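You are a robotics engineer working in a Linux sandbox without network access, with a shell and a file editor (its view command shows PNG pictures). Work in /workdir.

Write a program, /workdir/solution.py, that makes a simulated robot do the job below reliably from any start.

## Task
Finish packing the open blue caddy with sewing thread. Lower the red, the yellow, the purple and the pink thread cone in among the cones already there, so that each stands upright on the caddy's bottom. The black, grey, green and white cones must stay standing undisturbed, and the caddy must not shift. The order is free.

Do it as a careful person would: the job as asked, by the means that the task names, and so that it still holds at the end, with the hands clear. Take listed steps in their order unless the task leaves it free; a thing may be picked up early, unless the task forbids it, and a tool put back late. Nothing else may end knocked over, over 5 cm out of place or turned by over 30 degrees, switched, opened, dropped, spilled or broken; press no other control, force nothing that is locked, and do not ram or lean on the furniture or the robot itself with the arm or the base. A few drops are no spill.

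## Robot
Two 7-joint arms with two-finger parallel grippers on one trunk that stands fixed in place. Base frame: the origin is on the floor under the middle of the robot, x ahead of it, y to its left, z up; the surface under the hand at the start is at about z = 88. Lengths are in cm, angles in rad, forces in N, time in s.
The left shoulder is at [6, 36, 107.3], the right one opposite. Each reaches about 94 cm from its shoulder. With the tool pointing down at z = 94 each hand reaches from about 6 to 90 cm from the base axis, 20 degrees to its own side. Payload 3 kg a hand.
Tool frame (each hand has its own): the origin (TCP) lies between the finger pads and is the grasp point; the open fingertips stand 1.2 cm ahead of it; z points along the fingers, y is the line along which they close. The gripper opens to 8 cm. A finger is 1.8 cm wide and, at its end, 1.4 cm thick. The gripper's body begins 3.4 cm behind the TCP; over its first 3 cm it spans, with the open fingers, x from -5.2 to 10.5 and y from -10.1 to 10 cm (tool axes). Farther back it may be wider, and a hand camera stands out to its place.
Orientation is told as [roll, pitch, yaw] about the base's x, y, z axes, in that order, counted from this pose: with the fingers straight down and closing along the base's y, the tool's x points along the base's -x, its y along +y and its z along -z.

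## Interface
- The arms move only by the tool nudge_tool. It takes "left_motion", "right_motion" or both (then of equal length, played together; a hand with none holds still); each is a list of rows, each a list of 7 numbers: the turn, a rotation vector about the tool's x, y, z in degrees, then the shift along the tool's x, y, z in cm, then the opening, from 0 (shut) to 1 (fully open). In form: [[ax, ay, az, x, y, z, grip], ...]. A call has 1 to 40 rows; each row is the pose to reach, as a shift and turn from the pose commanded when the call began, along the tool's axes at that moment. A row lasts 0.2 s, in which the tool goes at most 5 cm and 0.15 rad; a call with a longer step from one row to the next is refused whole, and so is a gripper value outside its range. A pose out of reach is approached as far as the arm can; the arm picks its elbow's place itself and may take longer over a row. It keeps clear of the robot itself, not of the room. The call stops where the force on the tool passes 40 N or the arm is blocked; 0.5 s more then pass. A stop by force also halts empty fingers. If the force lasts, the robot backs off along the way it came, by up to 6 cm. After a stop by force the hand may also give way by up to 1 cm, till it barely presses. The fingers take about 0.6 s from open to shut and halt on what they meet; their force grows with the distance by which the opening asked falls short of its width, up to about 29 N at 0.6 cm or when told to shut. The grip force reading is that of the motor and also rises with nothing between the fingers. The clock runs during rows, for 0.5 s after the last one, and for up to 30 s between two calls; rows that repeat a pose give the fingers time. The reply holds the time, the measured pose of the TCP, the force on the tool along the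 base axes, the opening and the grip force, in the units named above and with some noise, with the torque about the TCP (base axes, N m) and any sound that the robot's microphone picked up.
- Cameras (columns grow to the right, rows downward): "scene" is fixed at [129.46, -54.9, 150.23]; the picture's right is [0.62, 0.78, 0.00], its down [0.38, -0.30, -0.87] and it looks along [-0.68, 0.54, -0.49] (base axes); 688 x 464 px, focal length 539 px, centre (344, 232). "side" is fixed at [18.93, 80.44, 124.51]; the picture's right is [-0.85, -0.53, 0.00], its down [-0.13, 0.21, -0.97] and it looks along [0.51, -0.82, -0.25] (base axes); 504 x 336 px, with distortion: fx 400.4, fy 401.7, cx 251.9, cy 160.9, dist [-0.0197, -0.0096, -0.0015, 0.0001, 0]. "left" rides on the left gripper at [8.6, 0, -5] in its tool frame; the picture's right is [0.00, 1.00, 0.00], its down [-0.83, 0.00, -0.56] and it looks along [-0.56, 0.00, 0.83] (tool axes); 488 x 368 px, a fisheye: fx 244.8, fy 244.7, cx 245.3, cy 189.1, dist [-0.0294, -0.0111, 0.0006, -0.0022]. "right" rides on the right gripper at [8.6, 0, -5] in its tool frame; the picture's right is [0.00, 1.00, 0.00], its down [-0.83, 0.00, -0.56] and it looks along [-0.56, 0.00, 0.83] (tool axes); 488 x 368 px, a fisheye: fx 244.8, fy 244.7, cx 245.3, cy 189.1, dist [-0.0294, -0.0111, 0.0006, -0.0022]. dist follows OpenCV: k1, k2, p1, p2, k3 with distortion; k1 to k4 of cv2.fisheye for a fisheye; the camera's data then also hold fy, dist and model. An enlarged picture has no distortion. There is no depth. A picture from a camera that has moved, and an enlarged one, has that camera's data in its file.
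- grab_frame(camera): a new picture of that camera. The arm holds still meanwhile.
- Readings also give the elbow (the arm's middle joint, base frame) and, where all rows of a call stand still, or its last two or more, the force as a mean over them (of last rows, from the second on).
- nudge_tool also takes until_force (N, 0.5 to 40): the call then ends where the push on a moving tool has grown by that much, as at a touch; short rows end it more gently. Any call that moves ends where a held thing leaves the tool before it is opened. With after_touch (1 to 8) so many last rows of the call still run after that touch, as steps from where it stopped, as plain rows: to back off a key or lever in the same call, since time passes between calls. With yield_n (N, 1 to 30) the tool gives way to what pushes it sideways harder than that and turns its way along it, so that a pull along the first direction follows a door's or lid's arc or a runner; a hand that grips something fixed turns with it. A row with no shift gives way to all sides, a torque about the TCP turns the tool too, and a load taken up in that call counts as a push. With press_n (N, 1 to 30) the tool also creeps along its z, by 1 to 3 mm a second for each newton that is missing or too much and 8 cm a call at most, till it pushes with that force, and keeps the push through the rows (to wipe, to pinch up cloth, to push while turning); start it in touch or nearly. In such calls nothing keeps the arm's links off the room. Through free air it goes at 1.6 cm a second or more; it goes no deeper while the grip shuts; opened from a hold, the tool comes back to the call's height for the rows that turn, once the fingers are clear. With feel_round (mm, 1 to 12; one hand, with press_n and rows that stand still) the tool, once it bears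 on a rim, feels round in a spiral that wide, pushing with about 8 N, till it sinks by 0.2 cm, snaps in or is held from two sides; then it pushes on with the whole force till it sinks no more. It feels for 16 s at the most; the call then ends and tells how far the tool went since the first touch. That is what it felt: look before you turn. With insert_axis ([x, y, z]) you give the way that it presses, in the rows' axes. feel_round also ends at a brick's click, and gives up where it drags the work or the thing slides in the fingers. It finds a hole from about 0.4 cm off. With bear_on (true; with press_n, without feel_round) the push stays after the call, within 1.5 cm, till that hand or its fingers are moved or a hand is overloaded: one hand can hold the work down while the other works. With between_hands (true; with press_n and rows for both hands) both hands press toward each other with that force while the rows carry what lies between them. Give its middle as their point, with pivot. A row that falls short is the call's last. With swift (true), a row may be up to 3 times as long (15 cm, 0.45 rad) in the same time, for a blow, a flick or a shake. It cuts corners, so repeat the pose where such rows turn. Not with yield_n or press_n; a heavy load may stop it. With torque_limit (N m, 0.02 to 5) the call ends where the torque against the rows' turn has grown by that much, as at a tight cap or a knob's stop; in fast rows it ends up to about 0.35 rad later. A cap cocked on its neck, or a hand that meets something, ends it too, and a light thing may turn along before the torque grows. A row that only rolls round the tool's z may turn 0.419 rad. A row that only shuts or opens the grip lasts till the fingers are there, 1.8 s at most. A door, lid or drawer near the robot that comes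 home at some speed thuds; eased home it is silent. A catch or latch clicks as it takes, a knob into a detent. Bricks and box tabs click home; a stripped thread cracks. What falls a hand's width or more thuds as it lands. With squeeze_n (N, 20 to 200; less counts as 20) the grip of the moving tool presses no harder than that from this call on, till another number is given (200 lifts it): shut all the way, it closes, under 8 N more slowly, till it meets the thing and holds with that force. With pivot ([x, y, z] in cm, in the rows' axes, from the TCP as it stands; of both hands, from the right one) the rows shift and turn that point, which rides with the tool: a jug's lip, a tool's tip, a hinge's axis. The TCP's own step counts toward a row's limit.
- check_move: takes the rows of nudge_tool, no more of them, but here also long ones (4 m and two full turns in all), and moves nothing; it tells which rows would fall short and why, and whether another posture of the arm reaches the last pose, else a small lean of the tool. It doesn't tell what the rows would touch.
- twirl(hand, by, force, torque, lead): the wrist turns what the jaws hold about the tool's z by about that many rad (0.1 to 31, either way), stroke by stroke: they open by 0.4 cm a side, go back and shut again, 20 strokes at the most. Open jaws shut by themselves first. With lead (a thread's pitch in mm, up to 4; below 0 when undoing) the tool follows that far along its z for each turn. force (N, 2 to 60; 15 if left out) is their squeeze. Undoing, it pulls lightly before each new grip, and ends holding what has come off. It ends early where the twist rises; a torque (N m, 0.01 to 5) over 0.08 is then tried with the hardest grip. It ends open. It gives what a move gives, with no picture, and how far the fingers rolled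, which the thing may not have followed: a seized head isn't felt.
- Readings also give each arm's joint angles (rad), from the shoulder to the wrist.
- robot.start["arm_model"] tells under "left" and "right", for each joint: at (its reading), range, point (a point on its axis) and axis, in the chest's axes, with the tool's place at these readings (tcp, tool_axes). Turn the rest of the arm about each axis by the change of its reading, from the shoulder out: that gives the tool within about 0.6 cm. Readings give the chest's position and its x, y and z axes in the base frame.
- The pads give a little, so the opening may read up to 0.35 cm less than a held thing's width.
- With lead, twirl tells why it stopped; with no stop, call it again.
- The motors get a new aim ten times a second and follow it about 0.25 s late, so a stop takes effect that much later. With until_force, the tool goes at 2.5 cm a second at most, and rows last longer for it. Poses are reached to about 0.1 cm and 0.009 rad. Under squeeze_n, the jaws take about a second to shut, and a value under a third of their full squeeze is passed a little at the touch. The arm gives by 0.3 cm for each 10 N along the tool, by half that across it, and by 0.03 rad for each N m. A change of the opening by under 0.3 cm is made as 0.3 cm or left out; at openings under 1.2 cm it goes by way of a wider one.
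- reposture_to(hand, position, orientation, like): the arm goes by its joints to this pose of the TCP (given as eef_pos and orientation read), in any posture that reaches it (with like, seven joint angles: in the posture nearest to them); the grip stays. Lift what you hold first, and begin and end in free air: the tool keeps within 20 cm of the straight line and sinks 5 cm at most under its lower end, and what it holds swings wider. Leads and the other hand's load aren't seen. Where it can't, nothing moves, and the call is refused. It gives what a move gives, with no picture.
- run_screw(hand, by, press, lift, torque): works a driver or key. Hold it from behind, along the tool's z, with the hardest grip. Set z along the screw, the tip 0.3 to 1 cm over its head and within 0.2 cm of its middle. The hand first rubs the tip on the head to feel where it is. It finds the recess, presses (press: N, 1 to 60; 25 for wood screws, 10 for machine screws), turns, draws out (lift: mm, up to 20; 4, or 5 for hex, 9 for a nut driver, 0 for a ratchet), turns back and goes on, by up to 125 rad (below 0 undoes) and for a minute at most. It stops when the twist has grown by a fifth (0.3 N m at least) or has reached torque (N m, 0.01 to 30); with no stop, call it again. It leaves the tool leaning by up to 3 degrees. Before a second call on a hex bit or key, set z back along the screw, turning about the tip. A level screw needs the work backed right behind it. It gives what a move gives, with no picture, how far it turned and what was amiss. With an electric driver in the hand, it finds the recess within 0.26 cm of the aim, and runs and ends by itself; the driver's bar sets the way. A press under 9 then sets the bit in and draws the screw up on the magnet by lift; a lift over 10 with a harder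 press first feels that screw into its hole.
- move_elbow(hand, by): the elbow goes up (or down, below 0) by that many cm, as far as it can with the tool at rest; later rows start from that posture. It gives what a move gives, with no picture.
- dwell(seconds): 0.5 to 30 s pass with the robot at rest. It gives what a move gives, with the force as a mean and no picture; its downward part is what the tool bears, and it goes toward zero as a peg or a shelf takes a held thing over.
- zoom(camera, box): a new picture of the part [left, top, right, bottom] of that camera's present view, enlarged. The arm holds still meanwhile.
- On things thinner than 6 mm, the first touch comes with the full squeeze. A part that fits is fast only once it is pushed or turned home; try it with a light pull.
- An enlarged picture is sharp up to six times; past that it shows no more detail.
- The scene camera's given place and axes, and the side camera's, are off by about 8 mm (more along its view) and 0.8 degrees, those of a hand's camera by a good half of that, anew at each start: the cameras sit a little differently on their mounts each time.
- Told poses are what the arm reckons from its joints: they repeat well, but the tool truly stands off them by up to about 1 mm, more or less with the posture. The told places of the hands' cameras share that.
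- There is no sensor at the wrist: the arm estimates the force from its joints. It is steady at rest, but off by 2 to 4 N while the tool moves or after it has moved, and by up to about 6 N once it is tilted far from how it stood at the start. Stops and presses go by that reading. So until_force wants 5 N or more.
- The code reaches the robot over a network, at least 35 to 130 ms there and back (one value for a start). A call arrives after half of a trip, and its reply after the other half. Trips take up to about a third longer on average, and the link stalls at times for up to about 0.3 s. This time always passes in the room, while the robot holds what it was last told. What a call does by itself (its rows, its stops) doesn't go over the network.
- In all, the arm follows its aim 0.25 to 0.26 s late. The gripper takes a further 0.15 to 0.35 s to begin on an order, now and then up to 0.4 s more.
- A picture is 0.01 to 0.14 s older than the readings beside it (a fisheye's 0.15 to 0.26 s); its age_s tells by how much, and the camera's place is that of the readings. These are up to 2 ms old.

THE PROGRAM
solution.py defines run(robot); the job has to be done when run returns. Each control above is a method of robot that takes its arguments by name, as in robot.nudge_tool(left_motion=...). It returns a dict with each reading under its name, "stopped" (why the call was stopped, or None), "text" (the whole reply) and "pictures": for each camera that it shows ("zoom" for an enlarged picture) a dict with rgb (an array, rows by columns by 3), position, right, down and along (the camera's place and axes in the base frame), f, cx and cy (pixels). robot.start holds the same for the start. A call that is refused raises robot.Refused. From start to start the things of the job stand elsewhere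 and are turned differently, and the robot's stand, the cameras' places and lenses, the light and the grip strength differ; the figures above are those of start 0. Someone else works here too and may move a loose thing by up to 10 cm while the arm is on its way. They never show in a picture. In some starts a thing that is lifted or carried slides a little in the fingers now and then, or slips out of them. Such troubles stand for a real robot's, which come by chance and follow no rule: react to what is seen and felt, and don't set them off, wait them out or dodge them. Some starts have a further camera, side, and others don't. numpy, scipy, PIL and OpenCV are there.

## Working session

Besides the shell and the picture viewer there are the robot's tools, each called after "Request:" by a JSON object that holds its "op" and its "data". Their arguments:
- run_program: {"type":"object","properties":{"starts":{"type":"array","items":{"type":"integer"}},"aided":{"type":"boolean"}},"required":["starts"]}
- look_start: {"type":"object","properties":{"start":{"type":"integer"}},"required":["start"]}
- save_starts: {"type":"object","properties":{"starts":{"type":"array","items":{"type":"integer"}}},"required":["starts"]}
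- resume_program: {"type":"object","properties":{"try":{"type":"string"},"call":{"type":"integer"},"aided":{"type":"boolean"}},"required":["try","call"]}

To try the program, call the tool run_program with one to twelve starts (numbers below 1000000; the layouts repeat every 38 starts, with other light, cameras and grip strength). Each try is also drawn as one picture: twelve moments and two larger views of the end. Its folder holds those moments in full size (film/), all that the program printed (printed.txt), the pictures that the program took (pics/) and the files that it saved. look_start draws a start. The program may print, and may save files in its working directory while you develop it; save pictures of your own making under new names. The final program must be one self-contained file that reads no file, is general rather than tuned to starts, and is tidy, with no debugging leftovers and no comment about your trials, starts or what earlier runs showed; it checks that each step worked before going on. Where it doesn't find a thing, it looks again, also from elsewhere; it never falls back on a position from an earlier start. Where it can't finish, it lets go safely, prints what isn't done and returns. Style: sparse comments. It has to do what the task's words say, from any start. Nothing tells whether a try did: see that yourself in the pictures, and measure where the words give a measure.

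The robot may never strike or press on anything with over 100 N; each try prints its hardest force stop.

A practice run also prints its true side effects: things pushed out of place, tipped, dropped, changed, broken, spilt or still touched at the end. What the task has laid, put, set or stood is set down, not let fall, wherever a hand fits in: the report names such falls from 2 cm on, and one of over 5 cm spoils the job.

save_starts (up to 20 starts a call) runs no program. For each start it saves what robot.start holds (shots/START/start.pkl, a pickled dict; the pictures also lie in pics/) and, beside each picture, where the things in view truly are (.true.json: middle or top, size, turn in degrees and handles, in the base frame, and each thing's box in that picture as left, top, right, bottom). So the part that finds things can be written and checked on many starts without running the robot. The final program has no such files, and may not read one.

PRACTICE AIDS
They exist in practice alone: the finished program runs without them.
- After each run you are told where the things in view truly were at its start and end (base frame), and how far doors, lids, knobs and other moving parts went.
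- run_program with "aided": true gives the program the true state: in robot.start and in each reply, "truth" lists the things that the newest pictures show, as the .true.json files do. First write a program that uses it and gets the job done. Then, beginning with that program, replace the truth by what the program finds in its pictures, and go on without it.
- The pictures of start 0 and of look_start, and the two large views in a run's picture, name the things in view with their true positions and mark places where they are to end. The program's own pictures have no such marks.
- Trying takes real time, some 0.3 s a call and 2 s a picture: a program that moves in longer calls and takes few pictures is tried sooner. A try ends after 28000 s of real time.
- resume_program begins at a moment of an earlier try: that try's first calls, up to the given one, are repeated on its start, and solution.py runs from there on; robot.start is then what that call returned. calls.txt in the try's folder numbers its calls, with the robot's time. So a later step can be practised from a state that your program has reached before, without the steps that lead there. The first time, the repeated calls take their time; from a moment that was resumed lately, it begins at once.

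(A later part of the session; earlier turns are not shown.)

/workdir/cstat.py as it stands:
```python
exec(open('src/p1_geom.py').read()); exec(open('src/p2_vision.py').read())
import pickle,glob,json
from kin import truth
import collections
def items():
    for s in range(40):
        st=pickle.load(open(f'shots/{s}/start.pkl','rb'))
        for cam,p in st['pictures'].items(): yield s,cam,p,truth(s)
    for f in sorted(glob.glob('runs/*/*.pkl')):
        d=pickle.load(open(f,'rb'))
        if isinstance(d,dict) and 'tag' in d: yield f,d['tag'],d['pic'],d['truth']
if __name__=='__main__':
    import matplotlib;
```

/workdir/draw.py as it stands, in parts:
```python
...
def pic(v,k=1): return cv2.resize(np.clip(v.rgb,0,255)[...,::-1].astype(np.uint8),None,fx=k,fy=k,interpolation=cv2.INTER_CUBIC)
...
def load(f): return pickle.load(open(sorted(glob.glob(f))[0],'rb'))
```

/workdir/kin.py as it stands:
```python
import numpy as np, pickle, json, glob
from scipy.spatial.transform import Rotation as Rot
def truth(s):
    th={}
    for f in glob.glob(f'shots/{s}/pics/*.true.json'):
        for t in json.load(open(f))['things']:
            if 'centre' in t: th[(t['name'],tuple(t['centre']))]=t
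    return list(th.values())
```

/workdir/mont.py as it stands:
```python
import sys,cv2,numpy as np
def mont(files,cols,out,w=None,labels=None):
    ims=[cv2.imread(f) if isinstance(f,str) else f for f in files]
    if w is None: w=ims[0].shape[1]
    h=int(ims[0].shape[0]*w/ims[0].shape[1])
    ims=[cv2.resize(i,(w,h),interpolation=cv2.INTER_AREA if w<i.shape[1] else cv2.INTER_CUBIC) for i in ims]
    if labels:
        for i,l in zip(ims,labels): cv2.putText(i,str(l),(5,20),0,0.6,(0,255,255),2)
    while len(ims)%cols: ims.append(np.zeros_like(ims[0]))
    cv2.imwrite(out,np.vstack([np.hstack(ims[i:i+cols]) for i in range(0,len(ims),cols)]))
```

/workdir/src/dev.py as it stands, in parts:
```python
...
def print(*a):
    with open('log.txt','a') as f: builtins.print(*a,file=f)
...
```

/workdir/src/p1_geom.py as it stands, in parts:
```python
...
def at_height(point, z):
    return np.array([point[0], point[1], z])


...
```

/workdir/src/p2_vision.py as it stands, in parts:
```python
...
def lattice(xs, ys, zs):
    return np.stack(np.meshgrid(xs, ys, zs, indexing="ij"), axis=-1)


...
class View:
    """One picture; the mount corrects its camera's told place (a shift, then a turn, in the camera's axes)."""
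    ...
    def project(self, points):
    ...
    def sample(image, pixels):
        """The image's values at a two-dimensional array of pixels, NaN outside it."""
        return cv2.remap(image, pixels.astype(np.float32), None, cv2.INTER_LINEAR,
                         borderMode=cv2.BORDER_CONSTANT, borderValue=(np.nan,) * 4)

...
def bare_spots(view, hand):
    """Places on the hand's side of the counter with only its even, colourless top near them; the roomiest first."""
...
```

```bash
cd /workdir && cat src/p3_arm.py
```

```text
# ---------------------------------------------------------------- the arms

def raised(pose):
    return pose._replace(point=at_height(pose.point, CARRY + 1))


class Arm:
    def __init__(self, robot, hand):
        self.robot, self.hand = robot, hand
        self.reply = robot.start
        self.grip = min(1.0, self.opening / FULL_OPENING)
        self.yaw = 0.0
        self.aim_at_reading()

    @property
    def point(self):
        return np.array(self.reply[self.hand + "_eef_pos"], float)

    @property
    def axes(self):
        return Rotation.from_euler("xyz", self.reply[self.hand + "_orientation"]).as_matrix() @ tool_axes(0, 0)

    @property
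    def opening(self):
        return self.reply[self.hand + "_opening"]

    @property
    def aim(self):
        return Pose(self.aim_point, self.yaw, self.lean)

    def motion(self, poses):
        rows, last = [], np.zeros(3)
        for point, axes in poses:
            turn = Rotation.from_matrix(self.aim_axes.T @ axes).as_rotvec(degrees=True)
            last = min(turn, turn - 360 * unit(turn), key=lambda way: np.linalg.norm(way - last))
            rows.append([*last.tolist(), *((point - self.aim_point) @ self.aim_axes).tolist(), self.grip])
        return {self.hand + "_motion": rows}

    def between(self, begin, end, fractions):
        """(point, axes) poses on the straight way from one Pose to another."""
        poses = []
        for fraction in fractions:
            point, yaw, lean = (first + fraction * (last - first) for first, last in zip(begin, end))
            poses.append((within_reach(self.hand, point, tool_axes(yaw, lean)), tool_axes(yaw, lean)))
        return poses

    def reaches(self, pick, place):
        """Whether the joints allow the way from here down to one Pose, and from there over to another."""
        stops = [self.aim, raised(pick), pick, raised(pick), raised(place), place]
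        poses = [pose for leg in zip(stops, stops[1:]) for pose in self.between(*leg, (1 / 3, 2 / 3, 1))]
        try:
            return "fall short" not in self.robot.check_move(**self.motion(poses))["text"]
        except self.robot.Refused:
            return False

    def aim_at_reading(self):
        self.aim_point, self.aim_axes = self.point, self.axes
        yaw = bearing(self.axes[:, 1]) - 90
        self.yaw += (yaw - self.yaw + 180) % 360 - 180
        self.lean = float(np.degrees(np.arctan2(self.axes[:, 2] @ heading(yaw), -self.axes[2, 2])))

    def play(self, poses, **options):
        """Run through (point, axes) poses; returns why the last one was not reached, or None."""
        self.reply = self.robot.nudge_tool(**self.motion(poses), **options)
        point, axes = poses[-1]
        shift, turn = self.point - point, Rotation.from_matrix(self.axes @ axes.T).as_rotvec()
        if self.reply["stopped"] or np.linalg.norm(shift) > 0.7 or np.linalg.norm(turn) > 0.08:
            self.aim_at_reading()
            return self.reply["stopped"] or "the arm fell short"
        # Rows count from the commanded pose, which the readings only scatter about.
        self.aim_point, self.aim_axes = point + shift / 4, Rotation.from_rotvec(turn / 4).as_matrix() @ axes
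        return None

    def reposture(self, pose):
        """Go to a Pose by the joints, into a posture like the one that the arm began in."""
        self.reply = self.robot.reposture_to(hand=self.hand, position=pose.point.tolist(),
                                             orientation=np.radians([0, -pose.lean, pose.yaw]).tolist(),
                                             like=list(self.robot.start[self.hand + "_joint angles"]))
        self.yaw = pose.yaw
        self.aim_at_reading()

    def move(self, point, yaw=None, lean=None, step=3.5, **options):
        """Go straight to a pose, easing in and out, at no more than step cm a row."""
        begin, end = self.aim, Pose(point, self.yaw if yaw is None else yaw, self.lean if lean is None else lean)
        turn = np.hypot(end.yaw - begin.yaw, end.lean - begin.lean)
        count = int(np.ceil(max(np.linalg.norm(end.point - begin.point) / step, turn / 7.0))) + 2
        if count > 36 or turn > 160:
            middle = [(first + last) / 2 for first, last in zip(begin, end)]
            return self.move(*middle, step, **options) or self.move(*end, step, **options)
        pace = np.minimum(np.minimum(np.arange(count), np.arange(count)[::-1]) + 1, 3)
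        self.yaw, self.lean = end.yaw, end.lean
        return self.play(self.between(begin, end, [*np.cumsum(pace) / pace.sum(), 1]), **options)

    def set_opening(self, opening):
        self.grip = float(opening / FULL_OPENING)
        return self.play([(self.aim_point, self.aim_axes)])

    def release(self, opening):
        """Open little by little, or the cone follows one of the fingers."""
        for step in np.arange(self.opening + 0.4, opening - 0.3, 0.4)[:2]:
            self.set_opening(step)
        self.set_opening(opening)

    def rise(self, z=CARRY, step=2.5):
        return self.move(at_height(self.aim_point, z), step=step) if self.aim_point[2] < z - 0.3 else None
```

```bash
cd /workdir && cat src/p4_job.py
```

```text
# ---------------------------------------------------------------- the job

class Setback(Exception):
    """A step failed with the hand empty; the job goes on from a new look."""


class Obstacle(Setback):
    """A step failed in a way that puts the whole map in doubt."""


class Impasse(Exception):
    """The job cannot go on."""


def lookouts(hand):
    """Poses from which a hand's camera sees its side of the counter. The first is where it waits."""
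    return [Pose(np.array([x, SIDE[hand] * y, LOOKOUT_HEIGHT]), SIDE[hand] * yaw, lean) for x, y, yaw, lean in
            ((52, 42, -18, 12), (66, 42, 12, 10), (50, 18, -10, -12), (48, 50, 20, -10), (68, 20, -20, 10))]


def strayed(places, seen):
    return [colour for colour, foot in places.items() if colour not in seen or apart(seen[colour], foot) > 0.6]


class Job:
    def __init__(self, robot):
        self.robot = robot
        self.arms = {hand: Arm(robot, hand) for hand in SIDE}
        self.mounts = {hand: np.zeros(6) for hand in SIDE}
        self.at_work = set(SIDE)
        self.bench = Bench(None, {}, {})
        self.spots, self.plans, self.banned = [], [], set()
        self.fallen, self.slipped = {}, set()
        self.seen_packed, self.first_places, self.disturbed = set(), {}, set()

    # ------------------------------------------------------------ getting about

    def look(self, arm):
        return View(self.robot.grab_frame(camera=arm.hand)["pictures"][arm.hand], self.mounts[arm.hand])

    def travel(self, arm, pose):
        """Move the empty hand high over the counter; True if it got there, if need be from a fresh posture."""
        arm.rise()
        if not arm.move(*pose):
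            return True
        arm.reposture(lookouts(arm.hand)[0])
        return not arm.move(*pose)

    def park(self, but=None):
        for hand in sorted(self.at_work - {but}):
            if not self.travel(self.arms[hand], lookouts(hand)[0]):
                raise Impasse(f"the {hand} arm cannot get out of the way")
        self.at_work &= {but}

    def take_turn(self, hand):
        """The hand's arm, raised and open, with the other one out of its way."""
        self.park(but=hand)
        self.at_work.add(hand)
        arm = self.arms[hand]
        arm.rise()
        if arm.grip < 1:
            arm.set_opening(FULL_OPENING)
        return arm

    def look_at(self, hand, spot, turn=165, lean=-30, back=0):
        """A view of a spot, by default from straight above it."""
        arm = self.take_turn(hand)
        yaw = bearing(spot - SHOULDER[hand]) - SIDE[hand] * turn
        camera = at_height(spot, LOOKOUT_HEIGHT - 2 * (back > 0)) - back * heading(yaw)
        self.travel(arm, Pose(camera - tool_axes(yaw, lean) @ HAND_CAMERA, yaw, lean))
        return self.look(arm)

    def look_into_caddy(self, first="left"):
        for hand in sorted(SIDE, key=lambda hand: hand != first):
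            yield self.look_at(hand, self.bench.caddy.centre)
            yield self.look_at(hand, self.bench.caddy.centre, 140, -25, 3)

    def look_around(self, first):
        """Ever new views of the counter, beginning with the given hand's side."""
        for hand in sorted(SIDE, key=lambda hand: hand != first):
            for lookout in lookouts(hand):
                arm = self.take_turn(hand)
                self.travel(arm, lookout)
                yield self.look(arm)
        for camera in ("scene", "side"):
            if camera in self.robot.start["pictures"]:
                yield View(self.robot.grab_frame(camera=camera)["pictures"][camera])

    # ------------------------------------------------------------ finding things

    def survey(self):
        """Map the counter and learn how the hands' cameras sit on their mounts."""
        self.park()
        views = [(hand, self.look(arm)) for hand, arm in self.arms.items()]
        self.spots = [spot for hand, view in views for spot in bare_spots(view, hand)]
        box = self.find_caddy([view for _, view in views])
        overhead = []
        for hand in sorted(SIDE, key=lambda hand: hand not in self.at_work):
            overhead.append(self.look_at(hand, box.origin))
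            views.append((hand, overhead[-1]))
            views += [(hand, self.look_at(hand, box.origin, turn, 0, 14)) for turn in (85, 0)]
        things, rough = {"blue": box}, Caddy(box)
        for colour in LOOSE:
            sightings = [(seen.match / np.linalg.norm(seen.origin - view.position), seen)
                         for _, view in views for seen in standing_cones(view, colour, rough)]
            if sightings:
                things[colour] = max(sightings, key=lambda pair: pair[0])[1]
        self.mounts = calibrate(views, things)
        known, self.fallen = self.bench.places(), {}
        self.bench = Bench(Caddy(things.pop("blue")), {}, {colour: seen.origin for colour, seen in things.items()})
        for view in chain(overhead, self.look_into_caddy()):
            contents = self.contents(view, known)
            if all(colour in contents for colour in FIXED):
                break
        else:
            raise Impasse("the cones that belong in the caddy are not all seen standing")
        self.bench.fixed = {colour: contents[colour] for colour in FIXED}
        self.first_places = self.first_places or self.bench.fixed
        self.note(contents)
        for colour in LOOSE:
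            if colour not in self.bench.cones:
                self.find_cone(colour, self.look_around("left"))

    def find_caddy(self, views):
        turns = [turned(angle) for angle in range(0, 180, 30)]
        for view in chain(views, self.look_around("left")):
            for seen in search(view, BOX, "blue", TABLE, turns, ON_COUNTER)[:1]:
                if seen.match < 0.25 or max(apart(seen.origin, shoulder) for shoulder in SHOULDER.values()) > 105:
                    continue
                above = self.look_at(nearer_hand(seen.origin), seen.origin)
                for box in search(above, BOX, "blue", TABLE, turns, ON_COUNTER)[:1]:
                    free = fit(above, BOX, "blue", box.origin, box.axes, ANYHOW)
                    if free.match > 0.65 and abs(free.origin[2] - TABLE) < 3:
                        return box
        raise Impasse("the caddy was not found")

    def find_cone(self, colour, views):
        self.fallen.pop(colour, None)
        for view, find in ((view, find) for view in views for find in (standing_cones, lying_cones)):
            for seen in find(view, colour, self.bench.caddy):
                middle = at_height(seen.origin + CONE_HEIGHT / 2 * seen.axes[:, 2], TABLE)
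                if all(apart(middle, foot) > 4 for foot in self.bench.feet(without=colour)):
                    self.bench.cones[colour] = middle
                    if find is lying_cones:
                        self.fallen[colour] = seen
                    return

    def contents(self, view, known):
        """The cones in the caddy. Placing them by its rim in the same picture cancels the camera's error."""
        caddy = self.bench.caddy
        box = fit(view, BOX, "blue", at_height(caddy.centre, TABLE), caddy.axes, ON_COUNTER, 1.0)
        pictured = Caddy(box) if box.match > 0.5 and apart(box.origin, caddy.centre) < 0.5 else caddy
        found = cones_in_caddy(view, pictured, known)
        return {colour: caddy.world(pictured.local(foot)) for colour, foot in found.items()}

    def note(self, contents):
        self.seen_packed = set(LOOSE) & set(contents)
        self.bench.cones.update({colour: contents[colour] for colour in sorted(self.seen_packed)})
        self.disturbed = set(strayed(self.first_places, contents))

    def inspect(self, hand):
        """Look into the caddy, from more sides if need be; True if all that should be there is in its place."""
        for view in self.look_into_caddy(hand):
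            contents = self.contents(view, self.bench.places())
            if not strayed(self.bench.fixed, contents) and set(filter(self.bench.packed, LOOSE)) <= set(contents):
                self.note(contents)
                return True
        return False

    def trace(self, hand, colour):
        """See where a cone has got to; if it or the caddy's contents are amiss, map everything anew."""
        if not self.bench.packed(colour):
            last = self.bench.cones.pop(colour)
            self.find_cone(colour, (self.look_at(hand, last, *pose) for pose in ((0, 0, 14), (85, 0, 14), ())))
        if not self.inspect(hand) or colour not in self.bench.cones:
            self.survey()

    # ------------------------------------------------------------ moving a cone

    def grasp(self, arm, plan):
        """Come down round the cone in stages, with a look after each, and shut the fingers."""
        foot, hold = self.bench.cones[plan.colour], (CONE_HEIGHT - plan.depth) * UP
        pick, place = Pose(foot + hold, plan.pick.yaw, plan.lean), Pose(plan.goal + hold, plan.place.yaw, plan.lean)
        if not (self.travel(arm, raised(pick)) and arm.reaches(pick, place)):
            self.banned.add((plan.hand, plan.colour, plan.lean))
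            arm.reposture(lookouts(arm.hand)[0])
            raise Setback("the arm cannot take that posture")
        if plan.pick.opening < FULL_OPENING:
            arm.set_opening(plan.pick.opening)
        clear = CADDY_FLOOR + CONE_HEIGHT + 1.0 + hand_extent(arm.axes, -UP)
        for height in np.linspace(clear, pick.point[2], 4):
            if arm.move(at_height(foot, height), step=2, until_force=10 if height == clear else 8):
                raise Obstacle("the hand met something on its way down")
            if not self.bench.packed(plan.colour):
                foot = self.bench.cones[plan.colour] = self.confirm(arm, plan.colour, foot, UPRIGHT, STANDING, 0.9)
        arm.move(foot + hold, step=0.5)
        self.shut(arm)

    def confirm(self, arm, colour, origin, axes, freedom, tolerance):
        seen = fit(self.look(arm), THREAD, colour, origin, axes, freedom, 1.5)
        if seen.match < 0.45 or apart(seen.origin, origin) > tolerance:
            raise Setback("the cone is not where it was")
        return seen.origin

    def shut(self, arm):
        opening = arm.opening
        arm.set_opening(0)
        if not 3.6 < arm.opening < 5.6:
            arm.release(min(opening, FULL_OPENING))
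            raise Setback("the fingers did not close on the thread")

    def carry(self, arm, colour, *pose, **options):
        stopped = arm.move(*pose, **options)
        if "left the tool" in (stopped or "") or not 1.8 < arm.opening < 5.7:
            self.bench.cones[colour] = at_height(arm.point, TABLE)
            self.slipped.add(colour)
            arm.set_opening(max(arm.opening, RELEASE_OPENING))
            self.robot.dwell(seconds=1.5)
            raise Setback("the cone slipped out")
        return stopped

    def hang(self, arm, plan):
        """Where the held cone would stand, from the grasp point, and by how much it is tilted."""
        drop = (CONE_HEIGHT - plan.depth) * UP
        seen = fit(self.look(arm), THREAD, plan.colour, arm.point - drop, UPRIGHT, ANYHOW[:5], 1.5)
        if seen.match < 0.45:
            return -drop, 0.0
        aside = at_height(seen.origin + 4 * seen.axes[:, 2] - arm.point, 0)
        aside = unit(aside) * max(0, np.linalg.norm(aside) - 0.2)
        return at_height(aside, seen.origin[2] - arm.point[2]), float(np.degrees(np.arccos(seen.axes[2, 2])))

    def set_down(self, arm, plan, goal, stance, most_tilt):
        """Take the held cone over the goal, lower it till it stands and let go. False if it cannot stand there."""
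        self.carry(arm, plan.colour, at_height(arm.aim_point, CARRY), step=1.5)
        offset, tilt = self.hang(arm, plan)
        height = max(CARRY, CADDY_FLOOR + CONE_HEIGHT + 2.3 - offset[2])
        if tilt > most_tilt:
            return False
        self.carry(arm, plan.colour, at_height(arm.aim_point, height), step=1.5)
        if self.carry(arm, plan.colour, at_height(goal, height), stance.yaw, step=2.5):
            return False
        offset, tilt = self.hang(arm, plan)
        rest, opening = goal - offset, arm.opening
        if tilt > most_tilt:
            return False
        self.carry(arm, plan.colour, at_height(rest, height), step=1)
        for _ in range(3):
            if not self.carry(arm, plan.colour, rest + 2 * UP, step=1, until_force=10):
                break
        for _ in range(3):
            if arm.point[2] > rest[2] + 4:
                break
            self.carry(arm, plan.colour, rest - UP, step=0.25, until_force=6)
            slide = max(0, opening - arm.opening) / TAPER
            if arm.point[2] < rest[2] + slide + 0.7:
                arm.release(stance.opening)
                arm.rise(step=1.5)
                self.bench.cones[plan.colour] = goal
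                self.slipped.discard(plan.colour)
                return True
        return False

    def transfer(self, plan):
        arm = self.take_turn(plan.hand)
        self.grasp(arm, plan)
        if not self.set_down(arm, plan, plan.goal, plan.place, most_tilt=7):
            if not self.set_down(arm, plan, self.bench.cones[plan.colour], plan.pick, most_tilt=180):
                raise Impasse("a cone could not be set down")
            raise Obstacle("the cone had to be put back")

    def rescue(self, plan):
        """Pick up a fallen cone and set it on a bare spot."""
        arm, seen = self.take_turn(plan.hand), self.fallen[plan.colour]
        if not self.travel(arm, raised(plan.pick)) or arm.move(plan.pick.point + 7 * UP, step=2, until_force=10):
            raise Obstacle("the hand met something on its way down")
        shift = self.confirm(arm, plan.colour, seen.origin, seen.axes, ON_COUNTER, 1.6) - seen.origin
        if arm.move(plan.pick.point + shift, step=1, until_force=8):
            raise Obstacle("the hand met something on its way down")
        self.shut(arm)
        self.carry(arm, plan.colour, *raised(plan.pick), step=1.5)
        self.carry(arm, plan.colour, *raised(plan.place), step=2.5)
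        self.carry(arm, plan.colour, plan.place.point + 3 * UP, step=1, until_force=10)
        self.carry(arm, plan.colour, plan.place.point - 1.5 * UP, step=0.25, until_force=6)
        arm.release(FULL_OPENING)
        arm.rise(step=1.5)
        self.bench.cones[plan.colour] = plan.goal

    # ------------------------------------------------------------ the whole

    def next_move(self, todo):
        for colour in filter(self.fallen.get, todo):
            for plan in plan_rescues(self.bench, colour, self.fallen[colour], self.spots):
                if (plan.hand, colour, plan.lean) in self.banned:
                    continue
                if self.take_turn(plan.hand).reaches(plan.pick, plan.place):
                    return self.rescue, plan
        self.plans = plan_job(self.bench, todo, self.spots, self.banned, self.plans)
        for plan in self.plans:
            if plan.pick and plan.colour not in self.fallen:
                return self.transfer, plan
        raise Impasse("no grasp fits")

    def pack(self):
        """Move cone after cone; one that has slipped into the caddy is taken again and set down properly."""
        self.survey()
        tries = Counter()
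        while todo := [colour for colour in self.bench.cones
                       if (colour in self.slipped or not self.bench.packed(colour)) and tries[colour] < MOST_TRIES]:
            move, plan = self.next_move(todo)
            tries[plan.colour] += 1
            try:
                move(plan)
            except Obstacle as obstacle:
                print(f"{plan.colour}: {obstacle}; looking at everything again")
                self.banned.add((plan.hand, plan.colour, plan.lean))
                self.survey()
                continue
            except Setback as setback:
                print(f"{plan.colour}: {setback}; looking for it again")
            self.trace(plan.hand, plan.colour)

    def stand_clear(self):
        for arm in self.arms.values():
            if arm.grip == 0:
                arm.move(at_height(arm.aim_point, TABLE + 8), step=0.4, until_force=8)
                arm.set_opening(RELEASE_OPENING)
        self.park()


def run(robot):
    job = Job(robot)
    for step in (job.pack, job.stand_clear):
        try:
            step()
        except (Impasse, robot.Refused) as reason:
            print(f"Stopped: {reason}")
    left_out = [colour for colour in LOOSE if colour not in job.seen_packed]
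    print(f"Not packed: {', '.join(left_out)}" if left_out else "All four cones stand in the caddy.")
    if job.disturbed:
        print(f"No longer seen in its place: {', '.join(sorted(job.disturbed))}")
```

```bash
cd /workdir && sed -n 335,352p src/p1_geom.py && sed -n 1,20p src/p2_vision.py && cat src/dev.py src/topple.py src/exp2.py mk.sh ev.sh && ls runs/020_start81
```

```text
        room = bench.clearance(*arm_spheres(hand, point, axes, FULL_OPENING), colour)
        return Pose(point, yaw, lean) if room > 0.8 and overreach(hand, point, axes) < 0 else None

    def places(twist, lean):
        for turn, spot in product((0, 30, -30), spots):
            outward = bearing(spot - SHOULDER[hand]) + turn
            point = at_height(spot - 3.5 * heading(outward), grasp[2])
            if lean == RIGHTING_LEAN and abs(twist) <= 15:
                yield spot, pose(spot + hold * UP, outward, lean + LYING_TILT)
            elif apart(point, grasp) > 3 and pose(point, outward + 180, RIGHTING_LEAN):
                yield spot, pose(point, outward + 180 + twist, lean)

    holds = [(0, RIGHTING_LEAN), (180, 0), (0, -10), (0, -25), (180, 20), (180, -20), (180, -40)]
    for skews in ((0, 15, -15), (25, -25)):
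        for (flip, lean), skew in product(holds, skews):
            if pick := pose(grasp, tip + flip + skew, lean):
                ways = (Rescue(hand, colour, spot, lean, pick, place) for spot, place in places(flip + skew, lean) if place)
                yield from islice(ways, 2)


# ---------------------------------------------------------------- vision

def rings(profile, step):
    return np.array([radius * heading(angle) + z * UP for radius, z in profile for angle in range(0, 360, step)])


def lattice(xs, ys, zs):
    return np.stack(np.meshgrid(xs, ys, zs, indexing="ij"), axis=-1)


# Hue, its tolerance and the least saturation. Red and pink differ only in the saturation that they reach.
COLOURS = {"red": (0, 20, 0.12), "pink": (357, 24, 0.1), "yellow": (44, 11, 0.3), "purple": (266, 22, 0.17),
           "blue": (216, 14, 0.36)}
DEEP_RED = 0.43
# A cone's shoulder against the brightness of its white tip. The caddy's blue light falsifies the colour of its side.
SHOULDER_TINTS = {"red": (0.67, 0.24, 0.23), "yellow": (0.84, 0.74, 0.31), "purple": (0.42, 0.33, 0.58),
                  "pink": (0.84, 0.72, 0.73), "black": (0.24, 0.23, 0.24), "grey": (0.57, 0.58, 0.61),
                  "green": (0.40, 0.54, 0.44), "white": (0.91, 0.92, 0.94)}


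# ---- development wrapper
import builtins, pickle, time as _t
def print(*a):
    with open('log.txt','a') as f: builtins.print(*a,file=f)
np.set_printoptions(suppress=True,precision=2,linewidth=200)
_run=run; _N=[0]
def _wrap(cls,name,after):
    f=getattr(cls,name)
    def g(self,*a,**k):
        r=f(self,*a,**k); after(self,r,*a,**k); return r
    setattr(cls,name,g)
def _cone(reply,p):
    T=[t for t in reply.get('truth',[]) if t['name']=='thread cone']
    if not T: return ''
    t=min(T,key=lambda t:apart(t['centre'],p)); return f"rel{np.array(t['centre'])-p} cone{t['centre']} tilt{t['tilt']}"
def _look(self,arm):
    r=self.robot.grab_frame(camera=arm.hand); _N[0]+=1
    import inspect as I
    tag=I.stack()[1].function+'_'+I.stack()[2].function
    pickle.dump(dict(pic=r['pictures'][arm.hand],truth=r.get('truth',[]),hand=arm.hand,tag=tag,point=arm.point,axes=arm.axes,opening=arm.opening,mount=self.mounts[arm.hand]),open(f"{_N[0]:03d}_{tag.replace('<','').replace('>','')}.pkl",'wb'))
    print(f'   look {_N[0]} {tag}')
    return View(r['pictures'][arm.hand],self.mounts[arm.hand])
Job.look=_look
_wrap(Arm,'play',lambda s,r,poses,**k: print(f"  {s.reply['time']:.1f} {s.hand[0]} tcp{s.point} err{np.linalg.norm(s.point-poses[-1][0]):.2f} y{s.yaw:.0f} l{s.lean:.0f} op{s.opening} f{s.reply[s.hand+'_contact_force']} {_cone(s.reply,s.point) if s.point[2]<116 else ''} {(r or '')[:90]} J{np.array(s.reply[s.hand+'_joint angles'])}"))
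_wrap(Arm,'reposture',lambda s,r,p: print('REPOSTURE',s.hand,s.point,np.array(s.reply[s.hand+'_joint angles']),s.reply['stopped']))
_wrap(Job,'hang',lambda s,r,*a: print('   HANG',r[0],round(r[1],1)))
_wrap(Job,'note',lambda s,r,c: print('   INSPECT',s.disturbed,[(a,b[:2]) for a,b in c.items()]))
_wrap(Job,'survey',lambda s,r: print('   SURVEY',s.mounts,s.bench.caddy.centre,bearing(s.bench.caddy.axes[:,0]),s.bench.fixed,s.bench.cones))
_pn=plan_job
def plan_job(*a):
    W=_pn(*a); p=W[0]; print('PLAN',p.hand,p.colour,a[0].cones[p.colour],p.goal,f'score{p.score:.2f} lean{p.lean} depth{p.depth}',p.pick and (round(p.pick.yaw),p.pick.opening,round(p.place.yaw),p.place.opening)); return W
_fit=fit
def fit(*a):
    import inspect as I
    r=_fit(*a); c=I.currentframe().f_back.f_code.co_name
    if c in('confirm','hang','contents','find_caddy'): print(f'   fit {c} {a[2]} {r.origin} moved{apart(r.origin,a[3]):.2f} m{r.match:.2f}')
    return r
def run(robot):
    cm=robot.check_move
    def check(**k):
        r=cm(**k); print('   CHECK',r['text'][:400].replace('\n',' ')); return r
    try: robot.check_move=check
    except Exception as e: print(e)
    _run(robot)
_rescue=Job.rescue
def _r(self,p):
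    s=self.fallen[p.colour]; print('RESCUE',p.hand,p.colour,s.origin,round(bearing(s.axes[:,2])),'pick',round(p.pick.yaw),p.pick.lean,'place',p.place.point,round(p.place.yaw),p.place.lean); return _rescue(self,p)
Job.rescue=_r


# ---- development: push a cone over
def _push(job, colour, direction):
    foot=job.bench.cones[colour]; hand=nearer_hand(foot); arm=job.take_turn(hand)
    out=bearing(foot-SHOULDER[hand]); lean=0 if apart(foot,SHOULDER[hand])<66 else 30
    d=heading(direction)
    arm.set_opening(0)
    arm.move(at_height(foot-7*d,CARRY),out,lean)
    arm.move(at_height(foot-7*d,TABLE+10.8),step=2,until_force=8)
    arm.move(at_height(foot+3.5*d,TABLE+10.8),step=1.0)
    arm.rise(); job.robot.dwell(seconds=3); arm.set_opening(8)
def _free(job,colour,direction):
    foot=job.bench.cones[colour]
    P=[foot+k*heading(direction) for k in (-7,-3,3,8,14)]
    return all(job.bench.caddy.outside(p)>6 and 46<p[0]<94 and min(apart(p,f) for f in job.bench.feet(colour))>8 for p in P)
_transfer=Job.transfer; _state=dict(n=0,rng=None,pushed=set())
def _t(self,plan):
    S=_state
    if S['rng'] is None: S['rng']=np.random.default_rng(int(abs(self.robot.start['left_eef_pos'][0])*100)+2)
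    if plan.colour not in S['pushed'] and not self.fallen:
        S['pushed'].add(plan.colour)
        for _ in range(30):
            a=S['rng'].uniform(0,360)
            foot=self.bench.cones[plan.colour]
            if _free(self,plan.colour,a) and (foot+9*heading(a))[0]>min(foot[0],62):
                print('PUSH',plan.colour,foot,round(a)); _push(self,plan.colour,a)
                raise Setback('pushed over for a test')
    return _transfer(self,plan)
Job.transfer=_t
#!/bin/bash
cd /workdir; cat src/p1_geom.py src/p2_vision.py src/p3_arm.py src/p4_job.py ${@/#/src/} > solution.py; python3 -m py_compile solution.py && wc -l solution.py
#!/bin/bash
for d in runs/$1_start*; do echo "== $d"; grep -E "looking for|looking at|PUSH|RESCUE|REPOST|fell short|Stopped|Not packed|All four|o longer|left the|Trace|Error" $d/log.txt | sed 's/; looking for it again//; s/stopped in row/row/; s/; the commanded.*//' | cut -c1-${2:-200} | uniq -c; done
001_survey_g.pkl
002_survey_g.pkl
003_look_at_find_caddy.pkl
004_look_at_survey.pkl
005_look_at_survey.pkl
006_look_at_survey.pkl
007_look_at_survey.pkl
008_look_at_survey.pkl
009_look_at_survey.pkl
010_confirm_grasp.pkl
011_confirm_grasp.pkl
012_confirm_grasp.pkl
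013_confirm_grasp.pkl
014_look_at_genexpr.pkl
015_look_at_look_into_caddy.pkl
016_confirm_grasp.pkl
017_confirm_grasp.pkl
018_confirm_grasp.pkl
019_confirm_grasp.pkl
020_hang_g.pkl
021_hang_g.pkl
022_look_at_look_into_caddy.pkl
023_confirm_grasp.pkl
024_confirm_grasp.pkl
025_confirm_grasp.pkl
026_confirm_grasp.pkl
027_look_at_genexpr.pkl
028_look_at_look_into_caddy.pkl
029_confirm_grasp.pkl
030_confirm_grasp.pkl
031_confirm_grasp.pkl
032_confirm_grasp.pkl
033_hang_g.pkl
034_hang_g.pkl
035_look_at_look_into_caddy.pkl
036_confirm_grasp.pkl
037_confirm_grasp.pkl
038_confirm_grasp.pkl
039_confirm_grasp.pkl
040_hang_g.pkl
041_hang_g.pkl
042_look_at_look_into_caddy.pkl
043_confirm_grasp.pkl
044_confirm_grasp.pkl
045_confirm_grasp.pkl
046_confirm_grasp.pkl
047_look_at_genexpr.pkl
048_look_at_look_into_caddy.pkl
calls.txt
film
film.png
log.txt
pics
printed.txt
solution.py
```

```bash
cd /workdir && ls runs | tail -30 && grep -h "left the tool" runs/*/log.txt | cut -c1-170
```

```text
016_start65
016_start66
016_start67
016_start68
016_start69
016_start70
016_start71
016_start72
016_start73
016_start74
016_start75
017_start69
017_start72
017_start74
018_start68
018_start69
018_start72
018_start74
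019_start66
019_start67
019_start71
019_start72
019_start73
019_start75
020_start76
020_start77
020_start78
020_start79
020_start80
020_start81
  156.1 r tcp[ 59.7  -24.05 103.44] err8.06 y13 l-0 op2.53 f[-0.8, -0.3, 0.2] rel[ 0.   -0.15 -9.74] cone[59.7, -24.2, 93.7] tilt0 stopped in row 6 (right hand): the held
  311.9 l tcp[ 80.25  30.43 104.48] err7.02 y-4 l0 op0.0 f[-2.1, 0.5, -0.2] rel[ -0.15  -0.03 -10.78] cone[80.1, 30.4, 93.7] tilt0 stopped in row 7 (left hand): the held 
  102.7 r tcp[ 86.86 -52.7  104.8 ] err6.70 y-12 l40 op0.0 f[2.6, 0.4, 1.5] rel[  0.14   1.8  -11.1 ] cone[87.0, -50.9, 93.7] tilt0 stopped in row 7 (right hand): the hel
  142.1 r tcp[ 86.88 -50.85 103.79] err7.71 y-11 l40 op3.05 f[1.9, 1.7, 1.6] rel[  0.12  -0.15 -10.09] cone[87.0, -51.0, 93.7] tilt0 stopped in row 6 (right hand): the he
  247.9 l tcp[ 63.09  22.   106.27] err5.23 y-194 l-20 op3.89 f[0.9, 0.9, 1.1] rel[  0.21   0.8  -12.47] cone[63.3, 22.8, 93.8] tilt0 stopped in row 8 (left hand): the he
  382.0 l tcp[ 91.74  44.09 108.85] err2.75 y6 l25 op2.35 f[0.2, 0.6, 1.1] rel[  0.06   0.31 -14.95] cone[91.8, 44.4, 93.9] tilt4 stopped in row 10 (left hand): the held 
  81.3 r tcp[ 82.33 -37.45 111.46] err33.73 y1 l10 op2.76 f[-0.6, -1.7, -0.5] rel[  0.17  -3.85 -17.76] cone[82.5, -41.3, 93.7] tilt0 stopped in row 5 (right hand): the h
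  204.4 r tcp[ 89.33 -56.29 101.83] err9.91 y-14 l20 op1.49 f[1.4, -0.3, -0.1] rel[ 0.27 -0.21 -8.13] cone[89.6, -56.5, 93.7] tilt0 stopped in row 5 (right hand): the hel
  169.7 l tcp[ 59.     9.78 108.85] err2.65 y-206 l-20 op0.53 f[0.1, 0.4, 0.2] rel[  0.     0.12 -15.05] cone[59.0, 9.9, 93.8] tilt2 stopped in row 10 (left hand): the he
  236.2 r tcp[ 69.14 -24.91 105.55] err5.95 y10 l0 op0.15 f[0.1, 0.4, -2.0] rel[ -0.14  -0.09 -11.85] cone[69.0, -25.0, 93.7] tilt0 stopped in row 7 (right hand): the hel
  217.5 l tcp[ 86.07  30.48 103.82] err7.70 y-4 l10 op3.94 f[-0.8, -1.1, -1.1] rel[ -0.07   0.02 -10.12] cone[86.0, 30.5, 93.7] tilt0 stopped in row 6 (left hand): the he
  279.6 r tcp[ 80.16 -32.65 111.26] err0.24 y3 l0 op0.0 f[0.8, 0.0, -1.1] rel[ -0.16   1.25 -17.56] cone[80.0, -31.4, 93.7] tilt0 stopped in row 12 (right hand): the held
  90.9 l tcp[ 74.71  25.95 105.81] err5.69 y-28 l40 op3.67 f[-0.2, 0.2, -0.5] rel[ -0.11   0.65 -12.11] cone[74.6, 26.6, 93.7] tilt0 stopped in row 8 (left hand): the hel
  460.7 l tcp[ 74.58  26.51 102.7 ] err8.80 y-8 l10 op1.91 f[-1.4, 0.3, -1.5] rel[-0.08 -0.01 -9.  ] cone[74.5, 26.5, 93.7] tilt0 stopped in row 5 (left hand): the held t
  472.5 l tcp[ 63.05  33.41 112.51] err13.23 y-199 l-40 op2.42 f[-2.9, 1.2, -0.8] rel[  1.75  -0.81 -21.81] cone[64.8, 32.6, 90.7] tilt93 stopped in row 9 (left hand): th
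  517.0 l tcp[ 61.27  34.19 110.82] err1.68 y-197 l-40 op0.0 f[-0.8, 0.7, -1.1] rel[  0.03   1.11 -20.12] cone[61.3, 35.3, 90.7] tilt93 stopped in row 15 (left hand): the
  565.4 l tcp[ 62.29  39.07 112.45] err10.84 y-193 l-40 op1.93 f[-1.8, 1.0, -1.4] rel[  0.21   0.83 -21.75] cone[62.5, 39.9, 90.7] tilt93 stopped in row 4 (left hand): th
  618.4 l tcp[ 72.49  42.66 102.52] err9.06 y-144 l-40 op1.29 f[1.0, 2.1, -3.8] rel[  1.31  -0.06 -11.92] cone[73.8, 42.6, 90.6] tilt93 stopped in row 12 (left hand): the
  662.2 l tcp[ 70.14  41.58 106.38] err6.12 y-139 l-40 op0.0 f[-1.1, 2.1, -3.9] rel[  3.96   5.52 -11.98] cone[74.1, 47.1, 94.4] tilt35 stopped in row 12 (left hand): the
  79.8 r tcp[ 60.78 -24.62 102.94] err8.56 y12 l40 op0.0 f[0.0, 1.4, 2.0] rel[ 0.22  0.02 -9.24] cone[61.0, -24.6, 93.7] tilt0 stopped in row 6 (right hand): the held thi
  194.0 l tcp[ 58.46  39.11 104.13] err7.37 y-177 l-20 op3.74 f[1.9, -2.8, -0.3] rel[  0.04   0.29 -10.43] cone[58.5, 39.4, 93.7] tilt0 stopped in row 6 (left hand): the 
  357.6 l tcp[ 89.45  30.77 111.44] err0.11 y-3 l20 op2.93 f[0.8, -2.1, 0.8] rel[ -0.35   8.73 -20.84] cone[89.1, 39.5, 90.6] tilt93 stopped in row 13 (left hand): the he
```

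View /workdir/runs/020_start81/film.png

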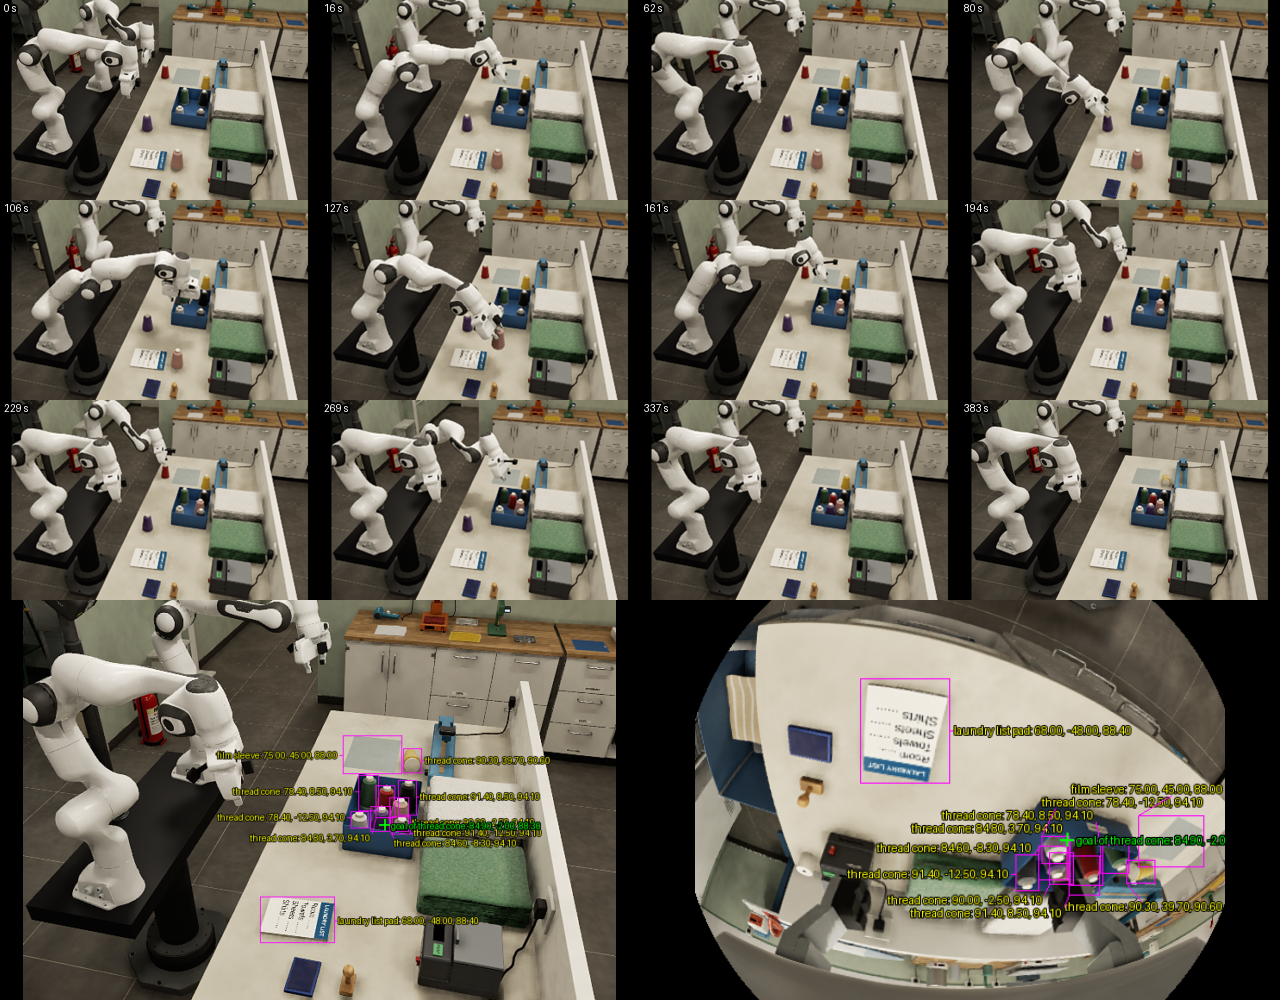

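```bash
cd /workdir && cat runs/020_start81/printed.txt; tail -30 runs/020_start81/calls.txt | cut -c1-200; cat draw.py
```

```text
158 328.6 s grab_frame
159 333.4 s nudge_tool
160 337.2 s nudge_tool
161 341.0 s nudge_tool
162 341.1 s check_move
163 346.1 s nudge_tool
164 346.2 s grab_frame
165 347.8 s nudge_tool
166 347.9 s grab_frame
167 349.6 s nudge_tool
168 349.7 s grab_frame
169 351.3 s nudge_tool
170 351.4 s grab_frame
171 352.9 s nudge_tool
172 354.6 s nudge_tool
173 357.6 s nudge_tool
174 359.0 s nudge_tool
175 361.1 s dwell
176 362.3 s nudge_tool
177 364.1 s nudge_tool
178 364.2 s grab_frame
179 369.5 s nudge_tool
180 373.5 s nudge_tool
181 373.6 s grab_frame
182 374.1 s check_move
183 374.2 s check_move
184 374.4 s check_move
185 374.5 s check_move
186 378.7 s nudge_tool
187 382.6 s nudge_tool
from cstat import *
from mont import mont
np.set_printoptions(precision=2,suppress=True,linewidth=200)
def turn(a): return Rotation.from_euler('z',a,degrees=True).as_matrix()
COL=dict(red=(0,0,255),yellow=(0,255,255),purple=(255,0,160),pink=(200,160,255),blue=(255,120,0))
def masks(v):
    im=(np.clip(v.rgb,0,255)[...,::-1].mean(2,keepdims=True)*np.ones(3)*.5).astype(np.uint8)
    for c,b in COL.items(): im[v.mask(c)>0]=b
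    return im
def pic(v,k=1): return cv2.resize(np.clip(v.rgb,0,255)[...,::-1].astype(np.uint8),None,fx=k,fy=k,interpolation=cv2.INTER_CUBIC)
def over(im,v,shape,col,s,k=1):
    _,px,_=v.outline(s.origin+shape.hull@s.axes.T)
    cv2.polylines(im,[np.round(((px+.5)*k-.5)*16).astype(np.int32)],True,(0,255,0),1,cv2.LINE_AA,4)
    for p in v.edges(shape,col,s.origin,s.axes,3).pixels: cv2.circle(im,tuple(np.round((p+.5)*k-.5).astype(int).tolist()),1,(255,255,0),-1)
    return im
def load(f): return pickle.load(open(sorted(glob.glob(f))[0],'rb'))
```

```bash
cd /workdir && cat cstat.py | head -20; cat > t20.py <<'E'
from draw import *
d=load('runs/020_start81/047*'); v=View(d['pic'],d['mount'])
cv2.imwrite('v/a.png',pic(v,2))
for t in d['truth']: print(t['name'],t.get('centre'),t.get('size'),t.get('turn'),t.get('tilt'))
E
python3 t20.py
```

```text
exec(open('src/p1_geom.py').read()); exec(open('src/p2_vision.py').read())
import pickle,glob,json
from kin import truth
import collections
def items():
    for s in range(40):
        st=pickle.load(open(f'shots/{s}/start.pkl','rb'))
        for cam,p in st['pictures'].items(): yield s,cam,p,truth(s)
    for f in sorted(glob.glob('runs/*/*.pkl')):
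        d=pickle.load(open(f,'rb'))
        if isinstance(d,dict) and 'tag' in d: yield f,d['tag'],d['pic'],d['truth']
if __name__=='__main__':
    import matplotlib; 
thread cone [84.8, 3.7, 94.1] [6.0, 6.0, 11.5] None 0
room caddy None [28.4, 20.4] None None
thread cone [90.3, 39.7, 90.6] [6.0, 6.0, 11.5] None 94
thread cone [84.6, -8.3, 94.1] [6.0, 6.0, 11.5] None 0
thread cone [90.0, -2.5, 94.1] [6.0, 6.0, 11.5] None 0
thread cone [91.4, 8.5, 94.1] [6.0, 6.0, 11.5] None 0
thread cone [91.4, -12.5, 94.1] [6.0, 6.0, 11.5] None 0
thread cone [78.4, 8.5, 94.1] [6.0, 6.0, 11.5] None 0
thread cone [78.4, -12.5, 94.1] [6.0, 6.0, 11.5] None 0
bag sealer arm [102.0, 40.7, 103.9] None None None
bag sealer timer dial [96.8, 30.0, 91.2] None None None
film sleeve [75.0, 45.0, 88.0] None None None
bag sealer [102.0, 45.0, 93.0] [9.0, 42.0, 10.0] None 0
laundry list pad [68.0, -48.0, 88.4] [13.0, 18.0, 0.9] None 0
room caddy [84.9, -2.0, 93.0] [30.0, 22.0, 10.0] None 0
```

View /workdir/v/a.png

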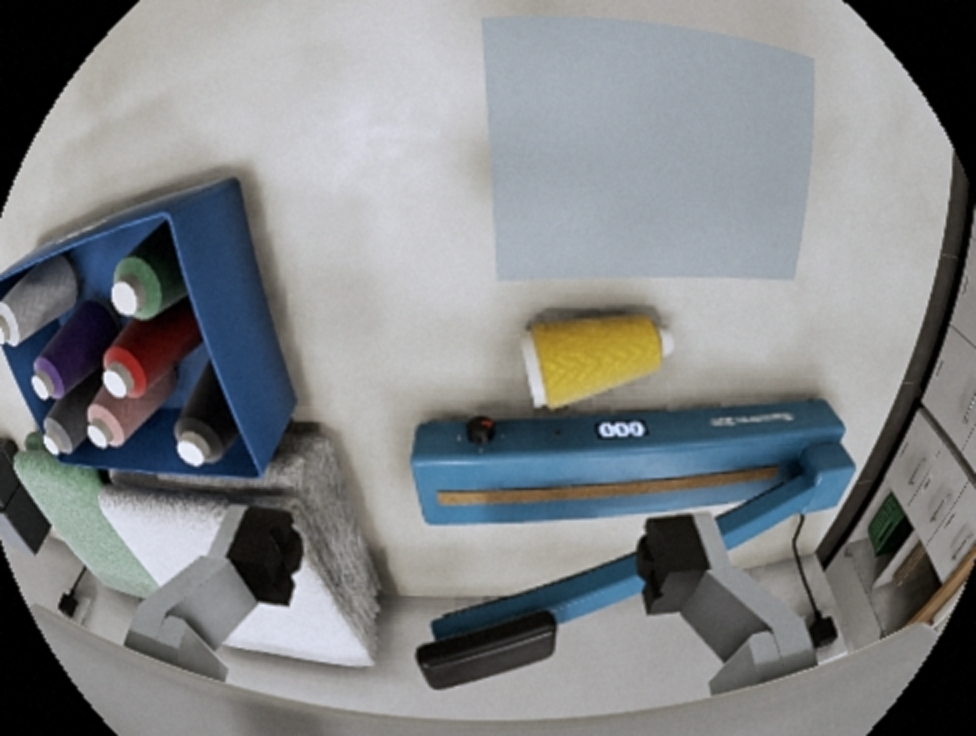

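```bash
cd /workdir && cp -r src src_v4 && cat > t21.py <<'E'
from draw import *
import sys
n=0;rows=[]
for f in sorted(glob.glob('runs/*/001_survey*.pkl'))+sorted(glob.glob('runs/*/002_survey*.pkl')):
    d=pickle.load(open(f,'rb')); v=View(d['pic'],d['mount'])
    sl=[t for t in d['truth'] if 'sleeve' in t['name']]
    if not sl or d['hand']!='left': continue
    c=np.array(sl[0].get('centre') or sl[0].get('top'))
    P=lattice(np.arange(-6,7),np.arange(-8,9),[0])[:,:,0]+at_height(c,88)
    Q=lattice(np.arange(46,62),np.arange(10,55),[88])[:,:,0]
    a=np.nanmedian(v.sample(v.rgb,v.project(P)).reshape(-1,3),0); b=np.nanmedian(v.sample(v.rgb,v.project(Q)).reshape(-1,3),0)
    sp=bare_spots(v,'left')
    on=[s[:2] for s in sp if abs(s[0]-c[0])<12 and abs(s[1]-c[1])<15]
    print(f[5:17],c[:2],a.round(),b.round(),(a/b).round(2),len(sp),len(on))
E
python3 t21.py | awk 'NR%2==0' | head -60
```

```text
Traceback (most recent call last):
  File "/workdir/t21.py", line 5, in <module>
    d=pickle.load(open(f,'rb')); v=View(d['pic'],d['mount'])
                                                 ~^^^^^^^^^
KeyError: 'mount'
```

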